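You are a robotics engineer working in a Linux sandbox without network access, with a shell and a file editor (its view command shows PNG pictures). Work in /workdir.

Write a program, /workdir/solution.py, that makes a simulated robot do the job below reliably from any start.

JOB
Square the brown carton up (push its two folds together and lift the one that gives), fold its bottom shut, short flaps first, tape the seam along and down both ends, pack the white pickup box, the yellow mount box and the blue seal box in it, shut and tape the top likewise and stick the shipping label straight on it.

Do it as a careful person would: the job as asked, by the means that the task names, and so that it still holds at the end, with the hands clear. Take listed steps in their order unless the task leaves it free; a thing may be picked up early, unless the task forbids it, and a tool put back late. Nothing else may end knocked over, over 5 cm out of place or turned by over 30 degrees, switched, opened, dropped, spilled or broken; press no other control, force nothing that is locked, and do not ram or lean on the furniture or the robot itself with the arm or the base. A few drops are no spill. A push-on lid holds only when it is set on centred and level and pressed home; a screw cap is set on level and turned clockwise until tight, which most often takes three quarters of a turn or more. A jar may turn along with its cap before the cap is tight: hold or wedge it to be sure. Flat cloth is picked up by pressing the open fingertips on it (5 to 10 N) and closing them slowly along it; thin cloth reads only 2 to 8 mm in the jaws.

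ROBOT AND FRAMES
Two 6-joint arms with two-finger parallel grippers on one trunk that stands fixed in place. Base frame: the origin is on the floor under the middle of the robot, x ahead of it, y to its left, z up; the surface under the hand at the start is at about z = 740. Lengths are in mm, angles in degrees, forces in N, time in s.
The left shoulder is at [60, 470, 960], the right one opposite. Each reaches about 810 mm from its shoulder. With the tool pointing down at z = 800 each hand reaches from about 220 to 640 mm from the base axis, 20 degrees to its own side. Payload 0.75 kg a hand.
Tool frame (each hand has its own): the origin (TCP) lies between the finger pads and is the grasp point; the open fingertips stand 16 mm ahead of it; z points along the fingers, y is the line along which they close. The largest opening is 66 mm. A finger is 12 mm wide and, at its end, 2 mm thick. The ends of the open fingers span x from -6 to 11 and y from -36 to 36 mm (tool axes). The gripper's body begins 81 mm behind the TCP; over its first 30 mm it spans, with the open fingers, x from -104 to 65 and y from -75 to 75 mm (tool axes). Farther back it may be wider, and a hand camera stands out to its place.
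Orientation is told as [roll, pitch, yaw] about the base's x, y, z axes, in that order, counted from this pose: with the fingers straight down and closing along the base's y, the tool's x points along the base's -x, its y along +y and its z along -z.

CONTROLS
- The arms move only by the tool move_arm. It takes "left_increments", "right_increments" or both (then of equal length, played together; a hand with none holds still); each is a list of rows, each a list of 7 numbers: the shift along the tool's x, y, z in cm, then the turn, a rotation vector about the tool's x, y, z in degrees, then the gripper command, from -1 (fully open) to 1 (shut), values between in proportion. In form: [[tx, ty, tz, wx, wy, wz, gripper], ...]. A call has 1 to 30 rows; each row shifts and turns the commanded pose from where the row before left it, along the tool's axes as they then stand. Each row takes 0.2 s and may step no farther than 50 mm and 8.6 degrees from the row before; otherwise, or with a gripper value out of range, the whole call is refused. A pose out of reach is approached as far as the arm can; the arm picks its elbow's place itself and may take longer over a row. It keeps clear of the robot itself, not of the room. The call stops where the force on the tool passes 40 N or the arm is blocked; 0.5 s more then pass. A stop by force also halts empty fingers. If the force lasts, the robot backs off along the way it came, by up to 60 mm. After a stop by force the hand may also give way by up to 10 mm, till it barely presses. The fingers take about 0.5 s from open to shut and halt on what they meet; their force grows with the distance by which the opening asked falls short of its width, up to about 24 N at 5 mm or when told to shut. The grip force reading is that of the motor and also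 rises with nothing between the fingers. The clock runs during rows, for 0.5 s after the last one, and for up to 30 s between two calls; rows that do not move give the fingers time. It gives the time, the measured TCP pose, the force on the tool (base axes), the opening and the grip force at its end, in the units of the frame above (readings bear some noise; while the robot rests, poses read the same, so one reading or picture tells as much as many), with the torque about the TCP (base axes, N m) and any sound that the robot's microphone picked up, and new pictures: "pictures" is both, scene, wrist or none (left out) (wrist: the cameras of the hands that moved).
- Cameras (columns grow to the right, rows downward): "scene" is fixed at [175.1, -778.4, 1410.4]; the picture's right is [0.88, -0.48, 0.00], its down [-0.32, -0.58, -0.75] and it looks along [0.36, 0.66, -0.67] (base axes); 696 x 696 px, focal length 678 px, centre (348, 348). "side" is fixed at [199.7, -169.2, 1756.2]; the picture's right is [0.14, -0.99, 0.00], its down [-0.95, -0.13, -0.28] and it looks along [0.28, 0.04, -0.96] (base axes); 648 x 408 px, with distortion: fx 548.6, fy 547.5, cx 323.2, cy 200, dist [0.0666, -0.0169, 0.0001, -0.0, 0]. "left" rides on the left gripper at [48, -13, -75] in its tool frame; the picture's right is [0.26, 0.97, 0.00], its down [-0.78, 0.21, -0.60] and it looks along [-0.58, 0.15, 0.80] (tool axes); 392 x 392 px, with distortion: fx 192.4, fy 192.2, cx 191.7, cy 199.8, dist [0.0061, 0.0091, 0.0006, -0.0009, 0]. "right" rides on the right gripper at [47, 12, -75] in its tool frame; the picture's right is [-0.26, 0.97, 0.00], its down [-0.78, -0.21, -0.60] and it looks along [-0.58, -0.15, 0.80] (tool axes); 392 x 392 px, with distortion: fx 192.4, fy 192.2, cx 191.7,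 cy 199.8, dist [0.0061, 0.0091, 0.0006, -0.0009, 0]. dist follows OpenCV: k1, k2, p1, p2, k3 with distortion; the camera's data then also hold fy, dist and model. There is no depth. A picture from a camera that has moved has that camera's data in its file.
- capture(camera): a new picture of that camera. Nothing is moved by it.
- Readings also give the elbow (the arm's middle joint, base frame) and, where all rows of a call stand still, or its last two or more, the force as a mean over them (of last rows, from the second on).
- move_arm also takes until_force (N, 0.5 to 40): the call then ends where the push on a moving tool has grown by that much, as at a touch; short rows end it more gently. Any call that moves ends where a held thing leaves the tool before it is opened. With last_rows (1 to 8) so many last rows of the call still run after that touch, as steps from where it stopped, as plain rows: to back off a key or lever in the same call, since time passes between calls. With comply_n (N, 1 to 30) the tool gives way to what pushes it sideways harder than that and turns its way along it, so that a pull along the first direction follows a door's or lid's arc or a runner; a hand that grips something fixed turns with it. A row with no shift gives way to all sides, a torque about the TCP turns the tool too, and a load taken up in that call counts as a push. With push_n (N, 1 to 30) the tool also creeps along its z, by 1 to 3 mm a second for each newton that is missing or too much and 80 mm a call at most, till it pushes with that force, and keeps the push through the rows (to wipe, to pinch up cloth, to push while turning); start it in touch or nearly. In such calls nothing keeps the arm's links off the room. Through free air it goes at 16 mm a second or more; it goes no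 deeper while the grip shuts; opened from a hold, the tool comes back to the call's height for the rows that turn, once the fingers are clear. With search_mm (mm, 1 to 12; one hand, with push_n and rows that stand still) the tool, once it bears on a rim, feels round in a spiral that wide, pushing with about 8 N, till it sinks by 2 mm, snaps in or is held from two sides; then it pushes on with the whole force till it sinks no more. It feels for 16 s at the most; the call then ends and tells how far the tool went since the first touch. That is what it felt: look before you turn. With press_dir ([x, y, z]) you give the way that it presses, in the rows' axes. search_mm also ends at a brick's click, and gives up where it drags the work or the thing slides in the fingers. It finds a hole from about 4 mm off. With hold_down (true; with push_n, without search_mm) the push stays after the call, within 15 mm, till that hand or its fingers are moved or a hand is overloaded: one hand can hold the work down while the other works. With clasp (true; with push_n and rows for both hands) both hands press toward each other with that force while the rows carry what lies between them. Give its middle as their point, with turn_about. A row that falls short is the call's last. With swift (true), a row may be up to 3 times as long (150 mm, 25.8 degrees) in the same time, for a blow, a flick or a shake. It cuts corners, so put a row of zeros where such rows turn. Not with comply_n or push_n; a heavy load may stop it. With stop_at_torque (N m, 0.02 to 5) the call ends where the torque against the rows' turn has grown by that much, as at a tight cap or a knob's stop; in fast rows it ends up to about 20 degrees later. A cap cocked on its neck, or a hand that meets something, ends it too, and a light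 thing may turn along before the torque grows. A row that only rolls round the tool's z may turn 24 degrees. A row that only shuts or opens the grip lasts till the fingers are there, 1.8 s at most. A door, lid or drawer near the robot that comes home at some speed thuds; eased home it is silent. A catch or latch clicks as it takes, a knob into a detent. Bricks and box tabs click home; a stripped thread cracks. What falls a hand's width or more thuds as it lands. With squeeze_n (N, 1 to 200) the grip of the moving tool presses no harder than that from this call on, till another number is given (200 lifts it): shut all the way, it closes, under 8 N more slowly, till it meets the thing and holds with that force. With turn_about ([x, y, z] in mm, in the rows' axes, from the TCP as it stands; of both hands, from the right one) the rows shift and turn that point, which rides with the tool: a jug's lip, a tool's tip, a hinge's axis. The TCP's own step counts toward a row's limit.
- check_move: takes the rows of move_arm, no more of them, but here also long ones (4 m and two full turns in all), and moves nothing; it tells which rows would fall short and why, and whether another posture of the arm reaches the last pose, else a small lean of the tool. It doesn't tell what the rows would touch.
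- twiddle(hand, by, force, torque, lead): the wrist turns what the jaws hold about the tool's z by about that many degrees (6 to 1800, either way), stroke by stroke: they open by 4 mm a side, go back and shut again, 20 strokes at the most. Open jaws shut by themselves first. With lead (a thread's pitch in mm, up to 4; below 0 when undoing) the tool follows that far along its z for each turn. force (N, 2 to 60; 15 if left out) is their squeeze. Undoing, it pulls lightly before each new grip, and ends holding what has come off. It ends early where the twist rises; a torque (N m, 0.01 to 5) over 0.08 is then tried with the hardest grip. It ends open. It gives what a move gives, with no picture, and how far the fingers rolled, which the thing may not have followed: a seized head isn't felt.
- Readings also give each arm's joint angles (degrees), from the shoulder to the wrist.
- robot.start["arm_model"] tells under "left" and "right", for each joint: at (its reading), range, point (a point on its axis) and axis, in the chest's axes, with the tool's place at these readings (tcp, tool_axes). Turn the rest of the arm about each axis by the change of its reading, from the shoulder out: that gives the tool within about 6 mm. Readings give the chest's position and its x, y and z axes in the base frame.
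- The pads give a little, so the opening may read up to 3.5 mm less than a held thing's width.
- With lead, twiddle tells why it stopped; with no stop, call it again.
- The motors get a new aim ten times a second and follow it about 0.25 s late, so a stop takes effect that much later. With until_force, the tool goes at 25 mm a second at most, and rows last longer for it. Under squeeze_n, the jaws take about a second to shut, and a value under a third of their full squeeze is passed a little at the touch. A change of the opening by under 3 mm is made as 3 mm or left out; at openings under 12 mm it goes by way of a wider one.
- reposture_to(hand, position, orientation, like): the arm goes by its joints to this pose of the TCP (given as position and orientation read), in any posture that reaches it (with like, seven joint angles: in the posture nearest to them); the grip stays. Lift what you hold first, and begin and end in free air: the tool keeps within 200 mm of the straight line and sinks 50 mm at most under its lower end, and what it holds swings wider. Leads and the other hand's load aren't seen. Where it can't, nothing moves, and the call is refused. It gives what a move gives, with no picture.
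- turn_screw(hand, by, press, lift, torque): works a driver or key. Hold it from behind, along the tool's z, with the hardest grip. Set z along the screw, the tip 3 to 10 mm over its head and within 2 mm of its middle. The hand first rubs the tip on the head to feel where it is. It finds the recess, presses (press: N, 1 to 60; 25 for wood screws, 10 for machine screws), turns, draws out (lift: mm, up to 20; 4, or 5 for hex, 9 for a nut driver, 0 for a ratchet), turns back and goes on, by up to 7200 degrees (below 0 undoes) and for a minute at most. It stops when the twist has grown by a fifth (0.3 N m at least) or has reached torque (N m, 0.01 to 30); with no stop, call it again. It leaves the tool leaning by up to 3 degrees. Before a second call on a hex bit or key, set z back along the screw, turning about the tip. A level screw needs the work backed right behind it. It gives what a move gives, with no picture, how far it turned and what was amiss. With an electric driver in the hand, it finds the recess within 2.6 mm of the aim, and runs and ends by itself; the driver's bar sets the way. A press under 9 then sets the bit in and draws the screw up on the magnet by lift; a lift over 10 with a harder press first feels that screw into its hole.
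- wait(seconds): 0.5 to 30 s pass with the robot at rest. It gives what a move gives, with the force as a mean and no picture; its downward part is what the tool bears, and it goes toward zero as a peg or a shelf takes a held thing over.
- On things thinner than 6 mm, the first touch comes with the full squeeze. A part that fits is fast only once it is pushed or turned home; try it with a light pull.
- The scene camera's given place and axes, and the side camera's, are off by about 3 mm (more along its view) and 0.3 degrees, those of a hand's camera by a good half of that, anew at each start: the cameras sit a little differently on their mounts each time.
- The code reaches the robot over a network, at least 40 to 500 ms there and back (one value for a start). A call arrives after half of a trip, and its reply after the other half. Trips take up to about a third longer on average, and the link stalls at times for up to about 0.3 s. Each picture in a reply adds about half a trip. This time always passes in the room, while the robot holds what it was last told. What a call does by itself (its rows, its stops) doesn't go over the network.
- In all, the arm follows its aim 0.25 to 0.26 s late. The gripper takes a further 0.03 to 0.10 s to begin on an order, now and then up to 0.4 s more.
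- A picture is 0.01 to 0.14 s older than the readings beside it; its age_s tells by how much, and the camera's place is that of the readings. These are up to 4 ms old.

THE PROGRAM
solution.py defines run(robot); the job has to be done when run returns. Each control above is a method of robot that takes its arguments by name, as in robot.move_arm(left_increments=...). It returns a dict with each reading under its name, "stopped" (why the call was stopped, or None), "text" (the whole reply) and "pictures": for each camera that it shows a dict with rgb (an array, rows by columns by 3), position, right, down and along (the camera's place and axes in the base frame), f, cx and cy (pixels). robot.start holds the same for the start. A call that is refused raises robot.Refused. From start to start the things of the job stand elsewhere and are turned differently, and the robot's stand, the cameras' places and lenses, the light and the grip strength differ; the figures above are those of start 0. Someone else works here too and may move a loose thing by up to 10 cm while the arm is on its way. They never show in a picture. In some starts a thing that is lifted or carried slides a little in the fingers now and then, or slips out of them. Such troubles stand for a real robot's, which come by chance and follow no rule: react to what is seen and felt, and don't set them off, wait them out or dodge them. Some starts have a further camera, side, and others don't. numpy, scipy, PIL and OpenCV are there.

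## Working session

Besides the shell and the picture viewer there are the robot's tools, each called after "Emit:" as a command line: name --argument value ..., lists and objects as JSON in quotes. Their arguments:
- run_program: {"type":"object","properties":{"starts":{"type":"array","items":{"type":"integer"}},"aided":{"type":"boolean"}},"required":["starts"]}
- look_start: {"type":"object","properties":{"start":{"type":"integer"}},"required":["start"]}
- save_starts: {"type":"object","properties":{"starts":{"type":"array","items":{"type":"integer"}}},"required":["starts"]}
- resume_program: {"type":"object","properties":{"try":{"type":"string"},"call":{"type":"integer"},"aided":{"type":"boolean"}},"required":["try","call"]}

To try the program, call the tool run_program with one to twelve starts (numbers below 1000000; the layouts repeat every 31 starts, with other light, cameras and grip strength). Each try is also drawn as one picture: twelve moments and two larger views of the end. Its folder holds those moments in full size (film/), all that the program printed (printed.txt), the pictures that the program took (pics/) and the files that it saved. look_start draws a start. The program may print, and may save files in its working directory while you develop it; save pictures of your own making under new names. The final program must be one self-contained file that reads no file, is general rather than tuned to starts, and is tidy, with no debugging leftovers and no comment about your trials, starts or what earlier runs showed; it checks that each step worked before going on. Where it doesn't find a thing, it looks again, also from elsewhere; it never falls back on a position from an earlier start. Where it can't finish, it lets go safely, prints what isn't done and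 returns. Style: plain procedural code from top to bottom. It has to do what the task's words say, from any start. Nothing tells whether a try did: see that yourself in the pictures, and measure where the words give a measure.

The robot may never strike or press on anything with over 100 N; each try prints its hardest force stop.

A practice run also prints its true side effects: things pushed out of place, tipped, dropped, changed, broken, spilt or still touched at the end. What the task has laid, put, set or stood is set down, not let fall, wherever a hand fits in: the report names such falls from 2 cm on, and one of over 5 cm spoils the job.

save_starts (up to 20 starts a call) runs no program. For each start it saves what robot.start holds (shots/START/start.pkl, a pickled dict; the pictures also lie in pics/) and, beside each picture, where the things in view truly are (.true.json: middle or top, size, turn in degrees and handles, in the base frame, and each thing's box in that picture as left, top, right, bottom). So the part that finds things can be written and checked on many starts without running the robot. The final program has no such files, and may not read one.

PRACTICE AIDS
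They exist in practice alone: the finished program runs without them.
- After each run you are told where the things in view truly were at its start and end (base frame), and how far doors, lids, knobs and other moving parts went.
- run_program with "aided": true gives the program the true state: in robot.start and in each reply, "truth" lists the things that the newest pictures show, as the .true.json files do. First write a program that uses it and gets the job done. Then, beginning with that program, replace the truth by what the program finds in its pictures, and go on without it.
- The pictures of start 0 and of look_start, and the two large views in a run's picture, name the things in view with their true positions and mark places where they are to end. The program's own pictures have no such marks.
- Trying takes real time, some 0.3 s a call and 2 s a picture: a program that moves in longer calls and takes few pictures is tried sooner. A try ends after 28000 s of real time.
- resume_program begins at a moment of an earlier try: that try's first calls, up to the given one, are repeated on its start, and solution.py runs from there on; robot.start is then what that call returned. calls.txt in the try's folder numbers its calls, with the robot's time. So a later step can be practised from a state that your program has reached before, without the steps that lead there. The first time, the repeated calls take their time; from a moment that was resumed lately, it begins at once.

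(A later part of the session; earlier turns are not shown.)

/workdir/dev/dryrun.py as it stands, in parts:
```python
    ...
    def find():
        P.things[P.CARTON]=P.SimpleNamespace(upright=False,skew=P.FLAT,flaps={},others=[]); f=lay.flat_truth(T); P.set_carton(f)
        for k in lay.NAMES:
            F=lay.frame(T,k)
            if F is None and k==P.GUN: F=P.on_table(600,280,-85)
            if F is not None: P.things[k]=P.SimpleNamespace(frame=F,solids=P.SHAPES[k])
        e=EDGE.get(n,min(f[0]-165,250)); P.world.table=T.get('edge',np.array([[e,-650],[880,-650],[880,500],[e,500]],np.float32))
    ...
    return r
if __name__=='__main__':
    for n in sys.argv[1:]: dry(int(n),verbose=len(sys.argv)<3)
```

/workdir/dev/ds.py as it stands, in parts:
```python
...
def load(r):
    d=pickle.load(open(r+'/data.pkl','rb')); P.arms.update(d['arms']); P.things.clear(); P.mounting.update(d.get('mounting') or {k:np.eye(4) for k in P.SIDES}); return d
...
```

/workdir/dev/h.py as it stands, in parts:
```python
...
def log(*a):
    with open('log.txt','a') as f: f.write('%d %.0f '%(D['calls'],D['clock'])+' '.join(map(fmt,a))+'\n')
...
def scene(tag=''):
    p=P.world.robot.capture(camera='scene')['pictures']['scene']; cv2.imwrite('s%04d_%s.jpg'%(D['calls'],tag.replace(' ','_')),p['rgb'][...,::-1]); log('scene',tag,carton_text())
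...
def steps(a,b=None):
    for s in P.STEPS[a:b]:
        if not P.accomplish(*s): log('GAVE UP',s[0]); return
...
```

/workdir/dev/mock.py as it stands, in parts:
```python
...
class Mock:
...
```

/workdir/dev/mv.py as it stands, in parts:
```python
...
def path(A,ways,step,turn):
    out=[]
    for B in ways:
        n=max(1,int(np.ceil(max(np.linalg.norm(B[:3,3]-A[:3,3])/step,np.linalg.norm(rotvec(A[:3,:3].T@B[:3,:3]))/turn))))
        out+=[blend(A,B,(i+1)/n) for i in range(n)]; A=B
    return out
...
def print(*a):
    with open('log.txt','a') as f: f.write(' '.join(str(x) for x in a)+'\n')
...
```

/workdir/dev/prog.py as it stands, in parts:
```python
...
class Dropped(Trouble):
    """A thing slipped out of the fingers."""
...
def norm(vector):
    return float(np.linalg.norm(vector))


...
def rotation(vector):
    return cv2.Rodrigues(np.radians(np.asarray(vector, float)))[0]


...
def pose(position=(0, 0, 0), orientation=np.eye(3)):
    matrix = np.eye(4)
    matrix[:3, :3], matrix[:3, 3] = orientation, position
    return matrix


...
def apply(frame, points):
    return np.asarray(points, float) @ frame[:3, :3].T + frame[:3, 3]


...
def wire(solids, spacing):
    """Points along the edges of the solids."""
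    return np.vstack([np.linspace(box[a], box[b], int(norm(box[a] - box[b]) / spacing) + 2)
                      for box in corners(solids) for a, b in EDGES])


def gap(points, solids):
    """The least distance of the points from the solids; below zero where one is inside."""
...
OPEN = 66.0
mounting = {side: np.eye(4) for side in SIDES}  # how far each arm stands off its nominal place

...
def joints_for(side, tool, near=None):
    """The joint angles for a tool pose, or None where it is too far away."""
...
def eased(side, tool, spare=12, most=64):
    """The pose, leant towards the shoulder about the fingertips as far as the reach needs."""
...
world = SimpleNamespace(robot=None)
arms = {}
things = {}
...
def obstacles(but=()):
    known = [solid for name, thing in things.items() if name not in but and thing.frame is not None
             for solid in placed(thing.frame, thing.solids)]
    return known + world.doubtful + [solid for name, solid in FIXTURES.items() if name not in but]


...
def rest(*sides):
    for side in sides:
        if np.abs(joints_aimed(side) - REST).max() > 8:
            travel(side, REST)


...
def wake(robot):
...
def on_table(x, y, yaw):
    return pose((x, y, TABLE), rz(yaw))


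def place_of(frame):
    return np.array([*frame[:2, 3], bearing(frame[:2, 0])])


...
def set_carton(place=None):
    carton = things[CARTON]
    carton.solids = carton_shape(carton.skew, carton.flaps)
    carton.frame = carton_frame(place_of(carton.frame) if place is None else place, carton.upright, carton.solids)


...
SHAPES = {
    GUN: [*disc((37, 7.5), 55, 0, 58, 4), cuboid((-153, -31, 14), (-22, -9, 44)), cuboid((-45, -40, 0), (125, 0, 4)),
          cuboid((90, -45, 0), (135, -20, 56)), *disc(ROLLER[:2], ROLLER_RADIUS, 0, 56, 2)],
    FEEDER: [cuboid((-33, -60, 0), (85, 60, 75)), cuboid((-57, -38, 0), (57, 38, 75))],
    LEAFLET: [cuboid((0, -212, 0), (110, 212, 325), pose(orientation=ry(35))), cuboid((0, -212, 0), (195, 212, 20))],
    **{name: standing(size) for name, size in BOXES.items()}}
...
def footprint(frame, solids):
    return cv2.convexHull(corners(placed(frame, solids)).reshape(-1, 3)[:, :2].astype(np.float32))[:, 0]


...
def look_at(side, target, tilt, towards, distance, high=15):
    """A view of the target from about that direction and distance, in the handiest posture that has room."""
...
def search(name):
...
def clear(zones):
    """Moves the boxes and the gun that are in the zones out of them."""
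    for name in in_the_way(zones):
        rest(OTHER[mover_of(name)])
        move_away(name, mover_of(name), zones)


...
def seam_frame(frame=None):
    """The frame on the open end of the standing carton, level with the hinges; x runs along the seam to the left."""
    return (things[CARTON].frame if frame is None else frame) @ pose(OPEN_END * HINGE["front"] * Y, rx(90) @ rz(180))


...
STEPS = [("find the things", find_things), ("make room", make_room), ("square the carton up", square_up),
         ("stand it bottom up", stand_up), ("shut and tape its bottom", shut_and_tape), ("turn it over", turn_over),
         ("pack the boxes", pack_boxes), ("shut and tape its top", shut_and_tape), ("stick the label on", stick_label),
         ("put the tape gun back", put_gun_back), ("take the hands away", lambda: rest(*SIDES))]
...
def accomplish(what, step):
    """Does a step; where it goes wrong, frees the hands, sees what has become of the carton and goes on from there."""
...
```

```bash
cd /workdir/dev; cat mock.py | head -50; cat > fuzz.py <<'E'
# fuzz.py FROM TO [STEP] : whole job on the mock from real checkpoints, with other calibrations, noise, moved boxes and slips
from dryrun import *
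import glob,re,copy,dryrun
P.orders_for=dryrun._r
CK={}
for d in sorted(glob.glob('/workdir/runs/*/log.txt')):
    m=re.search(r'^(\d+) \d+ >> make_room',open(d).read(),re.M); f=m and d[:-7]+'ck%s.pkl'%m[1]
    if m and int(d.split('/')[3][:3])>=82 and os.path.exists(f): CK.setdefault(int(d.split('start')[1].split('/')[0].split('_')[0])%31,[]).append(f)
ALL=[f for v in CK.values() for f in v if int(f.split('/')[3][:3])>=86]
said=[]; ev=[]; G={}
def say(t):
    tb=sys.exc_info()[2]
    if 'slipped' not in t: said.append(t[t.find(':')+2:][:70]+str([x.name for x in traceback.extract_tb(tb) if 'prog' in x.filename][1:][-5:]))
P.say=say; P.note=lambda *a:None
def free(name,F):
    t=P.things[name]; pts=P.apply(F,P.wire(t.solids,15))
    return P.gap(pts,P.obstacles([name,'table']))>2 and min(map(P.inside_table,P.footprint(F,t.solids)))>0
def jog(name,far,turn):
    g=G['g']
    for _ in range(30):
        d=g.uniform(-1,1,2)*far; F=P.on_table(*P.place_of(P.things[name].frame)+(*d,g.uniform(-turn,turn)))
        if P.norm(d)<far and free(name,F): P.things[name].frame=F; return d.round()
_mc,_pick,_put,_drag=P.measure_carton,P.pick,P.put,P.drag
def mc(*a,**k):
    g=G['g']; c=P.things[P.CARTON]; sh=g.normal(0,1,3)*((5,5,2) if G.pop('moved',0) or c.skew>15 else (1,1,.3))
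    if c.upright and g.random()<0.012: sh=g.uniform(-1,1,3)*(60,80,12); ev.append(('shove',G['what'],sh.round()))
    P.set_carton(P.place_of(c.frame)+sh)
    if 30<c.skew<45: c.skew=g.uniform(28,48)
    elif c.skew==85: c.skew=g.uniform(70,90)
    _mc(*a,**k)
def drag(start,end,sides,*a):
    _drag(start,end,sides,*a); G['moved']=1
    if len(sides)==1: P.set_carton(end+(0,0,G['g'].normal(0,4)))
def pick(name,side,*a):
    g=G['g']
    if name!=P.GUN and g.random()<0.10: ev.append(('moved',name,jog(name,100,20)))
    _pick(name,side,*a)
    if g.random()<0.08:
        arm=P.arms[side]; P.things[name].frame=arm.origin; ev.append(('slip',name,jog(name,35,25))); arm.held,arm.load,arm.least=None,None,-1
        raise P.Dropped('slipped')
def put(side,frame):
    name=P.arms[side].held; _put(side,frame); jog(name,9 if name==P.GUN else 5,4)
P.measure_carton,P.pick,P.put,P.drag=mc,pick,put,drag
def one(seed):
    g=G['g']=np.random.default_rng(seed); n=sorted(CK)[seed%len(CK)]; f=CK[n][g.integers(len(CK[n]))]; said.clear(); ev.clear()
    r=Mock(0); P.wake(r); d=pickle.load(open(f,'rb')); e=pickle.load(open(ALL[g.integers(len(ALL))],'rb'))
    P.mounting.update(e['mounting'])
    for s in P.SIDES: P.arms[s].offset=e['arms'][s].offset
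    P.things.update(d['things']); P.world.table=(d['world']['table']+g.normal(0,4,2)).astype(np.float32); P.things[P.CARTON].others=[]
    for k,t in P.things.items():
        if k!=P.CARTON: t.solids=P.SHAPES[k]; t.frame=P.on_table(*P.place_of(t.frame)+g.normal(0,1,3)*(3,3,1))
    P.set_carton(P.place_of(P.things[P.CARTON].frame)+g.normal(0,1,3)*(3,3,.5)); res='ok'
    for what,step in P.STEPS[1:]:
        G['what']=what
        if not P.accomplish(what,step): res='FAIL '+what; break
    return n,res
if __name__=='__main__':
    for seed in range(*map(int,sys.argv[1:])):
        t=time.time()
        try: n,res=one(seed)
        except Exception as e: n,res=-1,'CRASH '+repr(e)+str([(x.name,x.lineno) for x in traceback.extract_tb(sys.exc_info()[2])][-4:])
        print(seed,'L%d'%n,res,'%.0fs'%(time.time()-t),*(list(dict.fromkeys(said))[:3]+[ev] if said or res!='ok' else ()),flush=True)
E
cp prog.py /tmp/prog_fuzz.py; (timeout 500 python3 fuzz.py 0 400 2 > /tmp/f0.txt 2>&1 & timeout 500 python3 fuzz.py 1 400 2 > /tmp/f1.txt 2>&1; wait); cat /tmp/f0.txt /tmp/f1.txt | cut -c1-420
```

```text
import sys,os,glob,json,importlib.util,pickle,numpy as np
sys.path.insert(0,'/workdir/dev')
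from scipy.spatial.transform import Rotation as Rot
import prog as P, lay
class Mock:
    class Refused(Exception): pass
    def __init__(s,n):
        s.start=pickle.load(open(f'/workdir/shots/{n}/start.pkl','rb')); s.start['truth']=list(lay.truth(n).values()); s.t=0
        s.q={k:np.delete(s.start[k+'_joint angles'],2) for k in P.SIDES}; s.o={k:66. for k in P.SIDES}
        s.T={k:P.pose(s.start[k+'_position'],Rot.from_euler('xyz',s.start[k+'_orientation'],degrees=True).as_matrix()@P.DOWN) for k in P.SIDES}
        s.lens={k:P.inverse(s.T[k])@P.camera_in(s.start['pictures'][k]) for k in P.SIDES}; s.watch=None
    def rep(s):
        r={'stopped':None,'clock':s.t}
        for k in P.SIDES:
            q=s.q[k]; r.update({k+'_position':list(s.T[k][:3,3]),k+'_orientation':list(Rot.from_matrix(s.T[k][:3,:3]@P.DOWN).as_euler('xyz',degrees=True)),k+'_joint angles':[q[0],q[1],0,*q[2:]],k+'_force':[0,0,0],k+'_opening':s.o[k]})
        return r
    def move_arm(s,**kw):
        n=max(len(kw.get(k+'_increments') or []) for k in P.SIDES)
        for i in range(n):
            for k in P.SIDES:
                for row in (kw.get(k+'_increments') or [])[i:i+1]:
                    assert np.linalg.norm(row[:3])<=5.001 and np.linalg.norm(row[3:6])<=8.6 and abs(row[6])<=1,row
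                    s.T[k]=s.T[k]@P.pose(np.array(row[:3])*10,P.rotation(row[3:6])); s.q[k]=P.joints_for(k,s.T[k],s.q[k]); s.o[k]=33*(1-row[6])
            if s.watch: s.watch(s)
        s.t+=0.8+0.2*n; return s.rep()
    def capture(s,camera):
        p=dict(s.start['pictures'][camera]); C=s.T[camera]@s.lens[camera]; p.update(position=C[:3,3],right=C[:3,0],down=C[:3,1],along=C[:3,2]); return {'pictures':{camera:p}}
    def wait(s,seconds): s.t+=seconds; return s.rep()
    def reposture_to(s,**k): s.t+=0.8; return s.rep()
if __name__=='__main__':
    os.makedirs('/tmp/dry',exist_ok=True); os.chdir('/tmp/dry'); open('log.txt','w')
    sp=importlib.util.spec_from_file_location('sol','/workdir/solution.py'); m=importlib.util.module_from_spec(sp); sp.loader.exec_module(m)
    for n in sys.argv[1:]: m.run(Mock(int(n)))
    print(open('log.txt').read()[-1500:])
0 L0 FAIL make room 5s the left hand cannot reach [540. 382. 850.].['<lambda>', 'put', 'go', 'move', 'orders_for'] the left hand cannot reach [562. 382. 871.].['free_hands', 'put', 'travel', 'move', 'orders_for'] []
2 L-1 CRASH AttributeError("'NoneType' object has no attribute 'side'")[('accomplish', 2387), ('pack_boxes', 2177), ('lies_inside', 2166), ('camera_of', 712)] 23s [('moved', 'white box', array([-22., -27.])), ('slip', 'white box', array([-25., -20.]))]
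4 L4 FAIL shut and tape its top 38s the left hand cannot reach [ 237.  116. 1044.].['carry', 'approach', 'roll', 'move', 'orders_for'] the left hand cannot reach [ 236.  116. 1053.].['free_hands', 'put', 'travel', 'move', 'orders_for'] [('moved', 'white box', array([ -4., -78.])), ('slip', 'tape gun', array([-15.,   0.]))]
6 L-1 CRASH TypeError("'NoneType' object is not subscriptable")[('move', 381), ('ask', 284), ('move_arm', 25), ('rep', 15)] 11s []
8 L8 FAIL shut and tape its top 31s the right hand cannot reach [ 284. -135. 1008.].['carton_views', 'rest', 'travel', 'move', 'orders_for'] the right hand cannot reach [ 284. -135. 1008.].['free_hands', 'rest', 'travel', 'move', 'orders_for'] [('moved', 'white box', array([-64., -21.]))]
10 L10 FAIL shut and tape its bottom 20s the left hand cannot reach [ 283.  180. 1085.].['carton_views', 'rest', 'travel', 'move', 'orders_for'] the left hand cannot reach [ 283.  180. 1085.].['free_hands', 'rest', 'travel', 'move', 'orders_for'] []
12 L12 ok 31s
14 L14 FAIL shut and tape its bottom 14s the left hand cannot reach [ 287.  180. 1076.].['carton_views', 'rest', 'travel', 'move', 'orders_for'] the left hand cannot reach [ 287.  180. 1076.].['free_hands', 'rest', 'travel', 'move', 'orders_for'] [('shove', 'shut and tape its bottom', array([-42.,  76.,   5.]))]
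16 L16 ok 35s
18 L18 ok 37s
20 L20 FAIL shut and tape its bottom 17s the left hand cannot reach [ 290.  180. 1082.].['carton_views', 'rest', 'travel', 'move', 'orders_for'] the left hand cannot reach [ 290.  180. 1082.].['free_hands', 'rest', 'travel', 'move', 'orders_for'] []
22 L22 ok 34s
24 L24 ok 38s
26 L26 FAIL shut and tape its bottom 14s the left hand cannot reach [ 285.  188. 1073.].['carton_views', 'rest', 'travel', 'move', 'orders_for'] the left hand cannot reach [ 285.  188. 1073.].['free_hands', 'rest', 'travel', 'move', 'orders_for'] []
28 L28 FAIL shut and tape its top 33s the left hand cannot reach [ 283.  182. 1014.].['carton_views', 'rest', 'travel', 'move', 'orders_for'] the left hand cannot reach [ 283.  182. 1014.].['free_hands', 'rest', 'travel', 'move', 'orders_for'] [('slip', 'tape gun', array([  3., -12.]))]
30 L30 FAIL stick the label on 35s the right hand cannot reach [ 406. -508.  838.].['stick_label', 'peel_label', 'go', 'move', 'orders_for'] the right hand cannot reach [ 412. -517.  854.].['free_hands', 'rest', 'travel', 'move', 'orders_for'] []
32 L-1 CRASH AttributeError("'NoneType' object has no attribute 'side'")[('accomplish', 2387), ('pack_boxes', 2177), ('lies_inside', 2166), ('camera_of', 712)] 27s [('slip', 'yellow box', array([30., 11.])), ('shove', 'shut and tape its bottom', array([ 35., -76.,  -8.])), ('moved', 'yellow box', array([-9., 41.])), ('slip', 'blue box', array([-19.,  23.]))]
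34 L3 FAIL make room 6s the left hand cannot reach [614. 317. 818.].['carry', 'pick', 'go', 'move', 'orders_for'] the left hand cannot reach [604. 319. 828.].['carry', 'pick', 'go', 'move', 'orders_for'] the left hand cannot reach [599. 321. 844.].['free_hands', 'rest', 'travel', 'move', 'orders_for'] [('slip', 'tape gun', array([25.,  6.]))]
36 L5 ok 33s
38 L7 FAIL shut and tape its bottom 15s the left hand cannot reach [ 273.  193. 1073.].['carton_views', 'rest', 'travel', 'move', 'orders_for'] the left hand cannot reach [ 273.  193. 1073.].['free_hands', 'rest', 'travel', 'move', 'orders_for'] []
1 L-1 CRASH TypeError("'NoneType' object is not subscriptable")[('move', 381), ('ask', 284), ('move_arm', 25), ('rep', 15)] 9s []
3 L3 ok 35s
5 L5 ok 33s the left hand cannot reach [333. 129. 811.].['shut_and_tape', 'turn_to', 'swing', 'move', 'orders_for'] the left hand cannot reach [323. 127. 811.].['shut_and_tape', 'turn_to', 'swing', 'move', 'orders_for'] [('slip', 'white box', array([ -4., -21.])), ('moved', 'white box', array([-9., 33.])), ('shove', 'pack the boxes', array([-55., -56.,  -7.]))]
7 L7 FAIL shut and tape its bottom 14s the right hand cannot reach [ 266. -147. 1079.].['carton_views', 'rest', 'travel', 'move', 'orders_for'] the right hand cannot reach [ 266. -147. 1079.].['free_hands', 'rest', 'travel', 'move', 'orders_for'] [('slip', 'tape gun', array([ 1., -2.])), ('moved', 'blue box', array([ 2., 69.]))]
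9 L-1 CRASH AttributeError("'NoneType' object has no attribute 'side'")[('accomplish', 2387), ('pack_boxes', 2177), ('lies_inside', 2166), ('camera_of', 712)] 21s [('shove', 'stand it bottom up', array([-38.,  45.,   1.])), ('slip', 'blue box', array([-21., -20.]))]
11 L11 ok 34s
13 L13 ok 39s
15 L15 FAIL shut and tape its bottom 15s the left hand cannot reach [ 293.  178. 1085.].['carton_views', 'rest', 'travel', 'move', 'orders_for'] the left hand cannot reach [ 293.  178. 1085.].['free_hands', 'rest', 'travel', 'move', 'orders_for'] []
17 L17 ok 40s the left hand cannot reach [337. 122. 811.].['shut_long_flaps', 'turn_to', 'swing', 'move', 'orders_for'] [('shove', 'stand it bottom up', array([-25., -20.,   4.]))]
19 L19 FAIL shut and tape its top 33s the left hand cannot reach [ 293.  173. 1013.].['carton_views', 'rest', 'travel', 'move', 'orders_for'] the left hand cannot reach [ 293.  173. 1013.].['free_hands', 'rest', 'travel', 'move', 'orders_for'] [('shove', 'pack the boxes', array([58., 78.,  5.]))]
21 L-1 CRASH AttributeError("'NoneType' object has no attribute 'side'")[('accomplish', 2387), ('pack_boxes', 2177), ('lies_inside', 2166), ('camera_of', 712)] 28s the left hand cannot reach [324. 125. 811.].['shut_and_tape', 'turn_to', 'swing', 'move', 'orders_for'] [('slip', 'white box', array([-16.,  22.]))]
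23 L-1 CRASH AttributeError("'NoneType' object has no attribute 'side'")[('accomplish', 2387), ('pack_boxes', 2177), ('lies_inside', 2166), ('camera_of', 712)] 23s the left hand cannot get at the white box.['pack_boxes', 'pack', 'pick', 'slide_free'] [('moved', 'white box', array([-81., -44.]))]
25 L-1 CRASH TypeError("'NoneType' object is not subscriptable")[('move', 381), ('ask', 284), ('move_arm', 25), ('rep', 15)] 6s [('slip', 'blue box', array([-28., -18.])), ('moved', 'blue box', array([52., 17.]))]
27 L-1 CRASH AttributeError("'NoneType' object has no attribute 'side'")[('accomplish', 2387), ('pack_boxes', 2177), ('lies_inside', 2166), ('camera_of', 712)] 17s [('slip', 'blue box', array([ -5., -11.])), ('moved', 'blue box', array([29., 84.])), ('shove', 'shut and tape its bottom', array([ 18., -36.,   4.])), ('slip', 'white box', array([7., 5.])), ('shove', 'pack the boxes', array([ 47., -22.,   5.]))]
29 L29 ok 34s
31 L-1 CRASH TypeError("'NoneType' object is not subscriptable")[('move', 381), ('ask', 284), ('move_arm', 25), ('rep', 15)] 9s []
33 L-1 CRASH AttributeError("'NoneType' object has no attribute 'side'")[('accomplish', 2387), ('pack_boxes', 2177), ('lies_inside', 2166), ('camera_of', 712)] 26s [('slip', 'white box', array([ 4., 28.]))]
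35 L4 ok 39s
37 L6 ok 36s
39 L-1 CRASH TypeError("'NoneType' object is not subscriptable")[('move', 381), ('ask', 284), ('move_arm', 25), ('rep', 15)] 8s []
```

```bash
cd /workdir/dev; python3 - <<'E'
s=open('fuzz.py').read()
s=s.replace("said=[]; ev=[]; G={}",'''said=[]; ev=[]; G={}
def ik(k,T,near): return P.joints_for(k,P.eased(k,P.mounting[k]@T,1),near)
class Mock(Mock):
    def move_arm(s,**kw):
        for k in P.SIDES:
            for row in kw.get(k+'_increments') or []:
                assert np.linalg.norm(row[:3])<=5.001 and np.linalg.norm(row[3:6])<=8.6 and abs(row[6])<=1,row
                s.T[k]=s.T[k]@P.pose(np.array(row[:3])*10,P.rotation(row[3:6])); s.q[k]=ik(k,s.T[k],s.q[k]); s.o[k]=33*(1-row[6])
        return s.rep()
    def reposture_to(s,hand,position,orientation,like):
        s.T[hand]=P.pose(position,Rot.from_euler('xyz',orientation,degrees=True).as_matrix()@P.DOWN); s.q[hand]=ik(hand,s.T[hand],np.delete(like,2)); return s.rep()
def inside(name):
    floor=P.seam_frame()@P.pose(-101*P.Z); P.rest('right'); P.look_at('left',floor[:3,3],0,0,260,8); return False
P.lies_inside=inside''')
open('fuzz.py','w').write(s)
E
(timeout 560 python3 fuzz.py 0 400 2 > /tmp/f0.txt 2>&1 & timeout 560 python3 fuzz.py 1 400 2 > /tmp/f1.txt 2>&1; wait); cat /tmp/f0.txt /tmp/f1.txt | wc -l; cat /tmp/f0.txt /tmp/f1.txt | grep -vE 'ok [0-9]+s$' | cut -c1-420
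```

```text
32
23 L23 FAIL pack the boxes 25s the left hand cannot get at the white box.['pack_boxes', 'pack', 'pick', 'slide_free'] [('moved', 'white box', array([-81., -44.]))]
```

```bash
cd /workdir/dev; cmp ../solution.py ../bak/final_103.py && echo "solution.py = final_103"
cat > /tmp/d.py <<'E'
import sys; sys.path.insert(0,'/workdir/dev')
from fuzz import *
print(one(int(sys.argv[1])),said[:1],ev)
for k,t in P.things.items(): print(k,None if t.frame is None else P.place_of(t.frame))
print(P.world.spot,P.world.table.reshape(-1,2).min(0),P.world.table.reshape(-1,2).max(0))
E
python3 /tmp/d.py 23; (nohup python3 fuzz.py 32 1000 > /tmp/f2.txt 2>&1 &)
```

```text
solution.py = final_103
(23, 'FAIL pack the boxes') ["the left hand cannot get at the white box.['pack_boxes', 'pack', 'pick', 'slide_free']"] [('moved', 'white box', array([-81., -44.]))]
brown carton [386.  -3. -94.]
label feeder [ 597. -331.  -23.]
tape gun [546. 335. -69.]
white box [ 665.   22. -108.]
yellow box [344. 410. -12.]
blue box [350. 301.  10.]
leaflet [759.  11.   2.]
[388.  10.] [ 281. -690.] [876. 600.]
```

```bash
cd /workdir; cat > solution.py <<'E'
import sys; sys.path.insert(0,'/workdir/dev')
from h import *
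_d=P.drag
def drag(*a): log('stroke',a[0],a[1],a[2],a[4]); _d(*a)
P.drag=drag
@guard
def run(robot):
    P.wake(robot); steps(0,3); scene('end')
E
```

```text
(no output)
```

Emit:
run_program --starts '[264,269,261,265,273,254,271,16]' --aided true

```text
start 264: the program ran to its end; ended at 601 s after 324 calls; force stops 0; side effects: none; picture: runs/105_start264/film.png
truly, at the start (base frame, mm): brown carton middle [485.0, -73.0, 742.0], turned -78.0 degrees; white pickup box middle [391.0, -503.0, 757.0], turned -72.0 degrees; brown carton inside top [441.0, -83.0, 818.0], turned -78.0 degrees; yellow mount box middle [398.0, 241.0, 760.0], turned -95.0 degrees; blue seal box middle [364.0, 99.0, 755.0], turned -164.0 degrees; shipping label middle [599.0, -443.0, 815.0], turned -75.0 degrees; brown carton left bottom flap middle [394.0, -57.0, 748.0], turned to 0.0 degrees (shut 90.0, open 0.0); brown carton left wall middle [477.0, -39.0, 748.0], turned to 2.0 degrees (shut 90.0, open 0.0); brown carton front bottom flap middle [398.0, -92.0, 742.0], turned to 0.0 degrees (shut 90.0, open 0.0); brown carton back bottom flap middle [430.0, -238.0, 751.0], turned to 0.0 degrees (shut 90.0, open 0.0); label feeder middle [624.0, -437.0, 777.0], turned -75.0 degrees; brown carton left top flap middle [560.0, -21.0, 748.0], turned to 0.0 degrees (shut 90.0, open 0.0); brown carton back wall middle [517.0, -220.0, 751.0], turned to 178.0 degrees (shut 90.0, open 0.0); brown carton front top flap middle [571.0, -54.0, 742.0], turned to 0.0 degrees (shut 90.0, open 0.0); red tape gun middle [556.0, 228.0, 769.0], turned -85.0 degrees; brown carton back top flap middle [603.0, -201.0, 751.0], turned to 0.0 degrees (shut 90.0, open 0.0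)
truly, at the end (base frame, mm): brown carton middle [436.0, -26.0, 742.0], turned -86.0 degrees; white pickup box middle [391.0, -503.0, 757.0], turned -72.0 degrees; brown carton inside top [392.0, -30.0, 818.0], turned -86.0 degrees; yellow mount box middle [372.0, 358.0, 760.0], turned 86.0 degrees; blue seal box middle [572.0, 438.0, 755.0], turned -119.0 degrees; shipping label middle [599.0, -443.0, 815.0], turned -75.0 degrees
truly, parts that move: brown carton left bottom flap turns from 90 (shut) to 0 (open) degrees: 0 at the start, 0 to 0 on the way, 0 at the end; brown carton left wall turns from 90 (shut) to 0 (open) degrees: 2 at the start, 2 to 135 on the way, 79.6 at the end; brown carton front bottom flap turns from 90 (shut) to 0 (open) degrees: 0 at the start, 0 to 0.2 on the way, 0.2 at the end; brown carton back bottom flap turns from 90 (shut) to 0 (open) degrees: 0 at the start, 0 to 0.3 on the way, 0.3 at the end; brown carton left top flap turns from 90 (shut) to 0 (open) degrees: 0 at the start, 0 to 0 on the way, 0 at the end; brown carton back wall turns from 90 (shut) to 0 (open) degrees: 178 at the start, 45 to 178 on the way, 100.4 at the end; brown carton front top flap turns from 90 (shut) to 0 (open) degrees: 0 at the start, 0 to 0 on the way, 0 at the end; brown carton back top flap turns from 90 (shut) to 0 (open) degrees: 0 at the start, 0 to 0 on the way, 0 at the end

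start 269: the program ran to its end; ended at 610 s after 332 calls; force stops 0; side effects: none; picture: runs/105_start269/film.png
truly, at the start (base frame, mm): white pickup box middle [295.0, -518.0, 757.0], turned -58.0 degrees; brown carton inside top [448.0, -173.0, 818.0], turned -179.0 degrees; yellow mount box middle [284.0, 25.0, 760.0], turned 2.0 degrees; blue seal box middle [277.0, 211.0, 755.0], turned 98.0 degrees; shipping label middle [390.0, -450.0, 815.0], turned -90.0 degrees; brown carton back bottom flap middle [297.0, -132.0, 751.0], turned to 0.0 degrees (shut 90.0, open 0.0); brown carton front bottom flap middle [447.0, -129.0, 742.0], turned to 0.0 degrees (shut 90.0, open 0.0); brown carton back wall middle [299.0, -221.0, 751.0], turned to 178.0 degrees (shut 90.0, open 0.0); red tape gun middle [424.0, 231.0, 769.0], turned -80.0 degrees; brown carton left bottom flap middle [482.0, -132.0, 748.0], turned to 0.0 degrees (shut 90.0, open 0.0); brown carton back top flap middle [301.0, -310.0, 751.0], turned to 0.0 degrees (shut 90.0, open 0.0); label feeder middle [416.0, -450.0, 777.0], turned -90.0 degrees; brown carton right top flap middle [266.0, -307.0, 744.0], turned to -0.0 degrees (shut 90.0, open 0.0); brown carton left wall middle [484.0, -217.0, 748.0], turned to 2.0 degrees (shut 90.0, open 0.0); brown carton front top flap middle [451.0, -306.0, 742.0], turned to 0.0 degrees (shut 90.0, open 0.0); brown carton left top flap middle [486.0, -302.0, 748.0], turned to 0.0 degrees (shut 90.0, open 0.0)
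truly, at the end (base frame, mm): brown carton middle [400.0, -28.0, 742.0], turned -91.0 degrees; white pickup box middle [295.0, -518.0, 757.0], turned -58.0 degrees; yellow mount box middle [260.0, 319.0, 760.0], turned 1.0 degrees; blue seal box middle [277.0, 211.0, 755.0], turned 98.0 degrees; shipping label middle [390.0, -450.0, 815.0], turned -90.0 degrees; label feeder middle [416.0, -450.0, 777.0], turned -90.0 degrees
truly, parts that move: brown carton back bottom flap turns from 90 (shut) to 0 (open) degrees: 0 at the start, 0 to 0.5 on the way, 0.4 at the end; brown carton front bottom flap turns from 90 (shut) to 0 (open) degrees: 0 at the start, 0 to 0 on the way, 0 at the end; brown carton back wall turns from 90 (shut) to 0 (open) degrees: 178 at the start, 45 to 178 on the way, 100.4 at the end; brown carton left bottom flap turns from 90 (shut) to 0 (open) degrees: 0 at the start, 0 to 0.4 on the way, 0.4 at the end; brown carton back top flap turns from 90 (shut) to 0 (open) degrees: 0 at the start, 0 to 0.5 on the way, 0.5 at the end; brown carton right top flap turns from 90 (shut) to 0 (open) degrees: -0 at the start, -0.1 to -0 on the way, -0.1 at the end; brown carton left wall turns from 90 (shut) to 0 (open) degrees: 2 at the start, 2 to 135 on the way, 79.6 at the end; brown carton front top flap turns from 90 (shut) to 0 (open) degrees: 0 at the start, 0 to 0 on the way, 0 at the end

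start 261: the program ran to its end; ended at 619 s after 286 calls; force stops 0; side effects: none; picture: runs/105_start261/film.png
truly, at the start (base frame, mm): brown carton middle [394.0, -102.0, 742.0], turned -60.0 degrees; white pickup box middle [357.0, -459.0, 757.0], turned -115.0 degrees; brown carton inside top [355.0, -124.0, 818.0], turned -60.0 degrees; yellow mount box middle [319.0, 206.0, 760.0], turned -63.0 degrees; blue seal box middle [336.0, 86.0, 755.0], turned -145.0 degrees; shipping label middle [480.0, -476.0, 815.0], turned -60.0 degrees; brown carton back bottom flap middle [391.0, -276.0, 751.0], turned to 0.0 degrees (shut 90.0, open 0.0); label feeder middle [502.0, -463.0, 777.0], turned -60.0 degrees; brown carton back wall middle [468.0, -232.0, 751.0], turned to 178.0 degrees (shut 90.0, open 0.0); brown carton left bottom flap middle [303.0, -113.0, 748.0], turned to 0.0 degrees (shut 90.0, open 0.0); brown carton left wall middle [377.0, -71.0, 748.0], turned to 2.0 degrees (shut 90.0, open 0.0); brown carton back top flap middle [545.0, -188.0, 751.0], turned to 0.0 degrees (shut 90.0, open 0.0); brown carton front bottom flap middle [317.0, -146.0, 742.0], turned to 0.0 degrees (shut 90.0, open 0.0); brown carton left top flap middle [450.0, -30.0, 748.0], turned to 0.0 degrees (shut 90.0, open 0.0); brown carton front top flap middle [471.0, -58.0, 742.0], turned to 0.0 degrees (shut 90.0, open 0.0); leaflet middle [759.0, -278.0, 873.0], turned -80.0 degrees
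truly, at the end (base frame, mm): brown carton middle [416.0, -24.0, 742.0], turned -87.0 degrees; white pickup box middle [357.0, -459.0, 757.0], turned -115.0 degrees; yellow mount box middle [325.0, 346.0, 760.0], turned -63.0 degrees; blue seal box middle [383.0, 425.0, 755.0], turned -145.0 degrees; shipping label middle [480.0, -476.0, 815.0], turned -60.0 degrees; label feeder middle [502.0, -463.0, 777.0], turned -60.0 degrees
truly, parts that move: brown carton back bottom flap turns from 90 (shut) to 0 (open) degrees: 0 at the start, 0 to 0.4 on the way, 0.4 at the end; brown carton back wall turns from 90 (shut) to 0 (open) degrees: 178 at the start, 45 to 178 on the way, 99 at the end; brown carton left bottom flap turns from 90 (shut) to 0 (open) degrees: 0 at the start, 0 to 0 on the way, 0 at the end; brown carton left wall turns from 90 (shut) to 0 (open) degrees: 2 at the start, 2 to 135 on the way, 81 at the end; brown carton back top flap turns from 90 (shut) to 0 (open) degrees: 0 at the start, 0 to 0 on the way, 0 at the end; brown carton front bottom flap turns from 90 (shut) to 0 (open) degrees: 0 at the start, 0 to 0 on the way, 0 at the end; brown carton left top flap turns from 90 (shut) to 0 (open) degrees: 0 at the start, 0 to 0 on the way, 0 at the end; brown carton front top flap turns from 90 (shut) to 0 (open) degrees: 0 at the start, 0 to 0 on the way, 0 at the end

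start 265: the program ran to its end; ended at 580 s after 293 calls; force stops 0; side effects: none; picture: runs/105_start265/film.png
truly, at the start (base frame, mm): brown carton middle [421.0, -64.0, 742.0], turned -65.0 degrees; white pickup box middle [322.0, -371.0, 757.0], turned -96.0 degrees; brown carton inside top [381.0, -83.0, 818.0], turned -65.0 degrees; yellow mount box middle [380.0, 226.0, 760.0], turned -128.0 degrees; blue seal box middle [306.0, 120.0, 755.0], turned -23.0 degrees; shipping label middle [552.0, -402.0, 815.0], turned -125.0 degrees; brown carton left wall middle [406.0, -32.0, 748.0], turned to 2.0 degrees (shut 90.0, open 0.0); label feeder middle [574.0, -417.0, 777.0], turned -125.0 degrees; brown carton left bottom flap middle [329.0, -69.0, 748.0], turned to 0.0 degrees (shut 90.0, open 0.0); brown carton left top flap middle [483.0, 4.0, 748.0], turned to 0.0 degrees (shut 90.0, open 0.0); brown carton front bottom flap middle [341.0, -102.0, 742.0], turned to 0.0 degrees (shut 90.0, open 0.0); brown carton back bottom flap middle [405.0, -238.0, 751.0], turned to 0.0 degrees (shut 90.0, open 0.0); brown carton front top flap middle [501.0, -26.0, 742.0], turned to 0.0 degrees (shut 90.0, open 0.0); brown carton back wall middle [485.0, -200.0, 751.0], turned to 178.0 degrees (shut 90.0, open 0.0); red tape gun middle [544.0, 280.0, 769.0], turned -86.0 degrees; brown carton back top flap middle [565.0, -162.0, 751.0], turned to 0.0 degrees (shut 90.0, open 0.0)
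truly, at the end (base frame, mm): brown carton middle [437.0, -34.0, 742.0], turned -89.0 degrees; white pickup box middle [322.0, -371.0, 757.0], turned -96.0 degrees; brown carton inside top [392.0, -35.0, 818.0], turned -89.0 degrees; yellow mount box middle [371.0, 340.0, 760.0], turned -127.0 degrees; blue seal box middle [292.0, 380.0, 755.0], turned -23.0 degrees; shipping label middle [552.0, -402.0, 815.0], turned -125.0 degrees
truly, parts that move: brown carton left wall turns from 90 (shut) to 0 (open) degrees: 2 at the start, 2 to 135 on the way, 80.6 at the end; brown carton left bottom flap turns from 90 (shut) to 0 (open) degrees: 0 at the start, 0 to 0 on the way, 0 at the end; brown carton left top flap turns from 90 (shut) to 0 (open) degrees: 0 at the start, 0 to 0 on the way, 0 at the end; brown carton front bottom flap turns from 90 (shut) to 0 (open) degrees: 0 at the start, 0 to 0.2 on the way, 0.2 at the end; brown carton back bottom flap turns from 90 (shut) to 0 (open) degrees: 0 at the start, 0 to 0.5 on the way, 0.5 at the end; brown carton front top flap turns from 90 (shut) to 0 (open) degrees: 0 at the start, 0 to 0.9 on the way, 0.9 at the end; brown carton back wall turns from 90 (shut) to 0 (open) degrees: 178 at the start, 45 to 178 on the way, 99.4 at the end; brown carton back top flap turns from 90 (shut) to 0 (open) degrees: 0 at the start, 0 to 0 on the way, 0 at the end

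start 273: the program ran to its end; ended at 564 s after 305 calls; force stops 0; side effects: none; picture: runs/105_start273/film.png
truly, at the start (base frame, mm): brown carton middle [390.0, -167.0, 742.0], turned -71.0 degrees; white pickup box middle [315.0, -540.0, 757.0], turned -84.0 degrees; brown carton inside top [348.0, -181.0, 818.0], turned -71.0 degrees; yellow mount box middle [321.0, 192.0, 760.0], turned 78.0 degrees; blue seal box middle [393.0, 10.0, 755.0], turned -176.0 degrees; shipping label middle [543.0, -460.0, 815.0], turned -91.0 degrees; brown carton right bottom flap middle [370.0, -370.0, 744.0], turned to -0.0 degrees (shut 90.0, open 0.0); brown carton back bottom flap middle [355.0, -338.0, 751.0], turned to 0.0 degrees (shut 90.0, open 0.0); brown carton left wall middle [379.0, -134.0, 748.0], turned to 2.0 degrees (shut 90.0, open 0.0); brown carton left top flap middle [459.0, -106.0, 748.0], turned to 0.0 degrees (shut 90.0, open 0.0); brown carton left bottom flap middle [299.0, -161.0, 748.0], turned to 0.0 degrees (shut 90.0, open 0.0); brown carton back wall middle [439.0, -309.0, 751.0], turned to 178.0 degrees (shut 90.0, open 0.0); label feeder middle [569.0, -461.0, 777.0], turned -91.0 degrees; brown carton front top flap middle [474.0, -138.0, 742.0], turned to 0.0 degrees (shut 90.0, open 0.0); brown carton front bottom flap middle [306.0, -196.0, 742.0], turned to 0.0 degrees (shut 90.0, open 0.0); brown carton right top flap middle [531.0, -314.0, 744.0], turned to -0.0 degrees (shut 90.0, open 0.0)
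truly, at the end (base frame, mm): brown carton middle [414.0, -28.0, 742.0], turned -91.0 degrees; white pickup box middle [315.0, -540.0, 757.0], turned -84.0 degrees; brown carton inside top [370.0, -28.0, 818.0], turned -91.0 degrees; yellow mount box middle [311.0, 340.0, 760.0], turned 78.0 degrees; blue seal box middle [410.0, 320.0, 755.0], turned -176.0 degrees; shipping label middle [543.0, -460.0, 815.0], turned -91.0 degrees
truly, parts that move: brown carton right bottom flap turns from 90 (shut) to 0 (open) degrees: -0 at the start, -0 to -0 on the way, -0 at the end; brown carton back bottom flap turns from 90 (shut) to 0 (open) degrees: 0 at the start, 0 to 0.1 on the way, 0.1 at the end; brown carton left wall turns from 90 (shut) to 0 (open) degrees: 2 at the start, 2 to 135 on the way, 80.3 at the end; brown carton left top flap turns from 90 (shut) to 0 (open) degrees: 0 at the start, 0 to 0 on the way, 0 at the end; brown carton left bottom flap turns from 90 (shut) to 0 (open) degrees: 0 at the start, 0 to 0 on the way, 0 at the end; brown carton back wall turns from 90 (shut) to 0 (open) degrees: 178 at the start, 45 to 178 on the way, 99.7 at the end; brown carton front top flap turns from 90 (shut) to 0 (open) degrees: 0 at the start, 0 to 0 on the way, 0 at the end; brown carton front bottom flap turns from 90 (shut) to 0 (open) degrees: 0 at the start, 0 to 0.1 on the way, 0.1 at the end

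start 254: the program ran to its end; ended at 554 s after 316 calls; force stops 0; side effects: none; picture: runs/105_start254/film.png
truly, at the start (base frame, mm): brown carton middle [509.0, -112.0, 742.0], turned -105.0 degrees; white pickup box middle [442.0, -482.0, 757.0], turned 73.0 degrees; brown carton inside top [466.0, -101.0, 818.0], turned -105.0 degrees; yellow mount box middle [405.0, 211.0, 760.0], turned 155.0 degrees; blue seal box middle [411.0, 115.0, 755.0], turned 85.0 degrees; shipping label middle [613.0, -426.0, 815.0], turned -96.0 degrees; brown carton back bottom flap middle [385.0, -235.0, 751.0], turned to 0.0 degrees (shut 90.0, open 0.0); brown carton left bottom flap middle [436.0, -57.0, 748.0], turned to 0.0 degrees (shut 90.0, open 0.0); brown carton back wall middle [471.0, -257.0, 751.0], turned to 178.0 degrees (shut 90.0, open 0.0); brown carton front bottom flap middle [423.0, -90.0, 742.0], turned to 0.0 degrees (shut 90.0, open 0.0); brown carton left wall middle [518.0, -78.0, 748.0], turned to 2.0 degrees (shut 90.0, open 0.0); brown carton back top flap middle [557.0, -280.0, 751.0], turned to 0.0 degrees (shut 90.0, open 0.0); brown carton left top flap middle [600.0, -100.0, 748.0], turned to 0.0 degrees (shut 90.0, open 0.0); brown carton front top flap middle [595.0, -135.0, 742.0], turned to 0.0 degrees (shut 90.0, open 0.0); label feeder middle [639.0, -429.0, 777.0], turned -96.0 degrees; red tape gun middle [627.0, 249.0, 769.0], turned -84.0 degrees
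truly, at the end (base frame, mm): brown carton middle [426.0, -31.0, 742.0], turned -90.0 degrees; white pickup box middle [442.0, -482.0, 757.0], turned 73.0 degrees; brown carton inside top [382.0, -31.0, 818.0], turned -90.0 degrees; yellow mount box middle [395.0, 359.0, 760.0], turned 154.0 degrees; blue seal box middle [495.0, 339.0, 755.0], turned 85.0 degrees; shipping label middle [613.0, -426.0, 815.0], turned -96.0 degrees
truly, parts that move: brown carton back bottom flap turns from 90 (shut) to 0 (open) degrees: 0 at the start, 0 to 0 on the way, 0 at the end; brown carton left bottom flap turns from 90 (shut) to 0 (open) degrees: 0 at the start, 0 to 0.4 on the way, 0.3 at the end; brown carton back wall turns from 90 (shut) to 0 (open) degrees: 178 at the start, 45 to 178 on the way, 100.7 at the end; brown carton front bottom flap turns from 90 (shut) to 0 (open) degrees: 0 at the start, 0 to 0.1 on the way, 0.1 at the end; brown carton left wall turns from 90 (shut) to 0 (open) degrees: 2 at the start, 2 to 135 on the way, 79.3 at the end; brown carton back top flap turns from 90 (shut) to 0 (open) degrees: 0 at the start, 0 to 0 on the way, 0 at the end; brown carton left top flap turns from 90 (shut) to 0 (open) degrees: 0 at the start, 0 to 0 on the way, 0 at the end; brown carton front top flap turns from 90 (shut) to 0 (open) degrees: 0 at the start, 0 to 0 on the way, 0 at the end

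start 271: the program ran to its end; ended at 524 s after 248 calls; force stops 0; side effects: none; picture: runs/105_start271/film.png
truly, at the start (base frame, mm): brown carton middle [472.0, -4.0, 742.0], turned -112.0 degrees; white pickup box middle [386.0, -423.0, 757.0], turned -34.0 degrees; brown carton inside top [431.0, 12.0, 818.0], turned -112.0 degrees; yellow mount box middle [351.0, 438.0, 760.0], turned 174.0 degrees; blue seal box middle [350.0, 303.0, 755.0], turned -168.0 degrees; shipping label middle [605.0, -334.0, 815.0], turned -111.0 degrees; brown carton back bottom flap middle [334.0, -110.0, 751.0], turned to 0.0 degrees (shut 90.0, open 0.0); brown carton back wall middle [416.0, -143.0, 751.0], turned to 178.0 degrees (shut 90.0, open 0.0); brown carton back top flap middle [499.0, -176.0, 751.0], turned to 0.0 degrees (shut 90.0, open 0.0); brown carton left bottom flap middle [406.0, 60.0, 748.0], turned to 0.0 degrees (shut 90.0, open 0.0); brown carton front bottom flap middle [390.0, 29.0, 742.0], turned to 0.0 degrees (shut 90.0, open 0.0); brown carton left wall middle [485.0, 28.0, 748.0], turned to 2.0 degrees (shut 90.0, open 0.0); brown carton front top flap middle [555.0, -37.0, 742.0], turned to 0.0 degrees (shut 90.0, open 0.0); brown carton left top flap middle [564.0, -3.0, 748.0], turned to 0.0 degrees (shut 90.0, open 0.0); red tape gun middle [514.0, 346.0, 769.0], turned -99.0 degrees; label feeder middle [629.0, -343.0, 777.0], turned -111.0 degrees
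truly, at the end (base frame, mm): brown carton middle [423.0, -25.0, 742.0], turned -92.0 degrees; white pickup box middle [351.0, -501.0, 757.0], turned -35.0 degrees; brown carton inside top [378.0, -24.0, 818.0], turned -92.0 degrees; yellow mount box middle [351.0, 438.0, 760.0], turned 174.0 degrees; blue seal box middle [350.0, 303.0, 755.0], turned -168.0 degrees; shipping label middle [605.0, -334.0, 815.0], turned -111.0 degrees
truly, parts that move: brown carton back bottom flap turns from 90 (shut) to 0 (open) degrees: 0 at the start, 0 to 0 on the way, 0 at the end; brown carton back wall turns from 90 (shut) to 0 (open) degrees: 178 at the start, 45 to 178 on the way, 99.9 at the end; brown carton back top flap turns from 90 (shut) to 0 (open) degrees: 0 at the start, 0 to 0 on the way, 0 at the end; brown carton left bottom flap turns from 90 (shut) to 0 (open) degrees: 0 at the start, 0 to 0.4 on the way, 0.4 at the end; brown carton front bottom flap turns from 90 (shut) to 0 (open) degrees: 0 at the start, 0 to 0 on the way, 0 at the end; brown carton left wall turns from 90 (shut) to 0 (open) degrees: 2 at the start, 2 to 135 on the way, 80.1 at the end; brown carton front top flap turns from 90 (shut) to 0 (open) degrees: 0 at the start, 0 to 0.1 on the way, 0.1 at the end; brown carton left top flap turns from 90 (shut) to 0 (open) degrees: 0 at the start, 0 to 0 on the way, 0 at the end

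start 16: the program ran to its end; ended at 909 s after 427 calls; force stops 0; side effects: none; picture: runs/105_start16/film.png
truly, at the start (base frame, mm): white pickup box middle [391.0, -503.0, 757.0], turned -72.0 degrees; brown carton inside top [441.0, -83.0, 818.0], turned -78.0 degrees; yellow mount box middle [398.0, 240.0, 760.0], turned -95.0 degrees; blue seal box middle [364.0, 99.0, 755.0], turned -164.0 degrees; shipping label middle [599.0, -444.0, 815.0], turned -75.0 degrees; brown carton left bottom flap middle [394.0, -57.0, 748.0], turned to 0.0 degrees (shut 90.0, open 0.0); brown carton front bottom flap middle [398.0, -92.0, 742.0], turned to 0.0 degrees (shut 90.0, open 0.0); brown carton left wall middle [477.0, -39.0, 748.0], turned to 2.0 degrees (shut 90.0, open 0.0); brown carton back bottom flap middle [430.0, -239.0, 751.0], turned to 0.0 degrees (shut 90.0, open 0.0); brown carton left top flap middle [560.0, -21.0, 748.0], turned to 0.0 degrees (shut 90.0, open 0.0); brown carton front top flap middle [571.0, -54.0, 742.0], turned to 0.0 degrees (shut 90.0, open 0.0); red tape gun middle [556.0, 228.0, 769.0], turned -85.0 degrees; brown carton back wall middle [517.0, -220.0, 751.0], turned to 178.0 degrees (shut 90.0, open 0.0); brown carton back top flap middle [603.0, -201.0, 751.0], turned to 0.0 degrees (shut 90.0, open 0.0); label feeder middle [624.0, -437.0, 777.0], turned -75.0 degrees
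truly, at the end (base frame, mm): brown carton middle [414.0, -33.0, 742.0], turned -88.0 degrees; white pickup box middle [391.0, -503.0, 757.0], turned -72.0 degrees; brown carton inside top [369.0, -34.0, 818.0], turned -88.0 degrees; yellow mount box middle [392.0, 336.0, 760.0], turned -95.0 degrees; blue seal box middle [352.0, 442.0, 755.0], turned -163.0 degrees; shipping label middle [599.0, -444.0, 815.0], turned -75.0 degrees
truly, parts that move: brown carton left bottom flap turns from 90 (shut) to 0 (open) degrees: 0 at the start, 0 to 0 on the way, 0 at the end; brown carton front bottom flap turns from 90 (shut) to 0 (open) degrees: 0 at the start, 0 to 0.1 on the way, 0.1 at the end; brown carton left wall turns from 90 (shut) to 0 (open) degrees: 2 at the start, 2 to 135 on the way, 80.2 at the end; brown carton back bottom flap turns from 90 (shut) to 0 (open) degrees: 0 at the start, 0 to 0.2 on the way, 0.2 at the end; brown carton left top flap turns from 90 (shut) to 0 (open) degrees: 0 at the start, 0 to 0 on the way, 0 at the end; brown carton front top flap turns from 90 (shut) to 0 (open) degrees: 0 at the start, 0 to 0 on the way, 0 at the end; brown carton back wall turns from 90 (shut) to 0 (open) degrees: 178 at the start, 45 to 178 on the way, 99.8 at the end; brown carton back top flap turns from 90 (shut) to 0 (open) degrees: 0 at the start, 0 to 0 on the way, 0 at the end
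```

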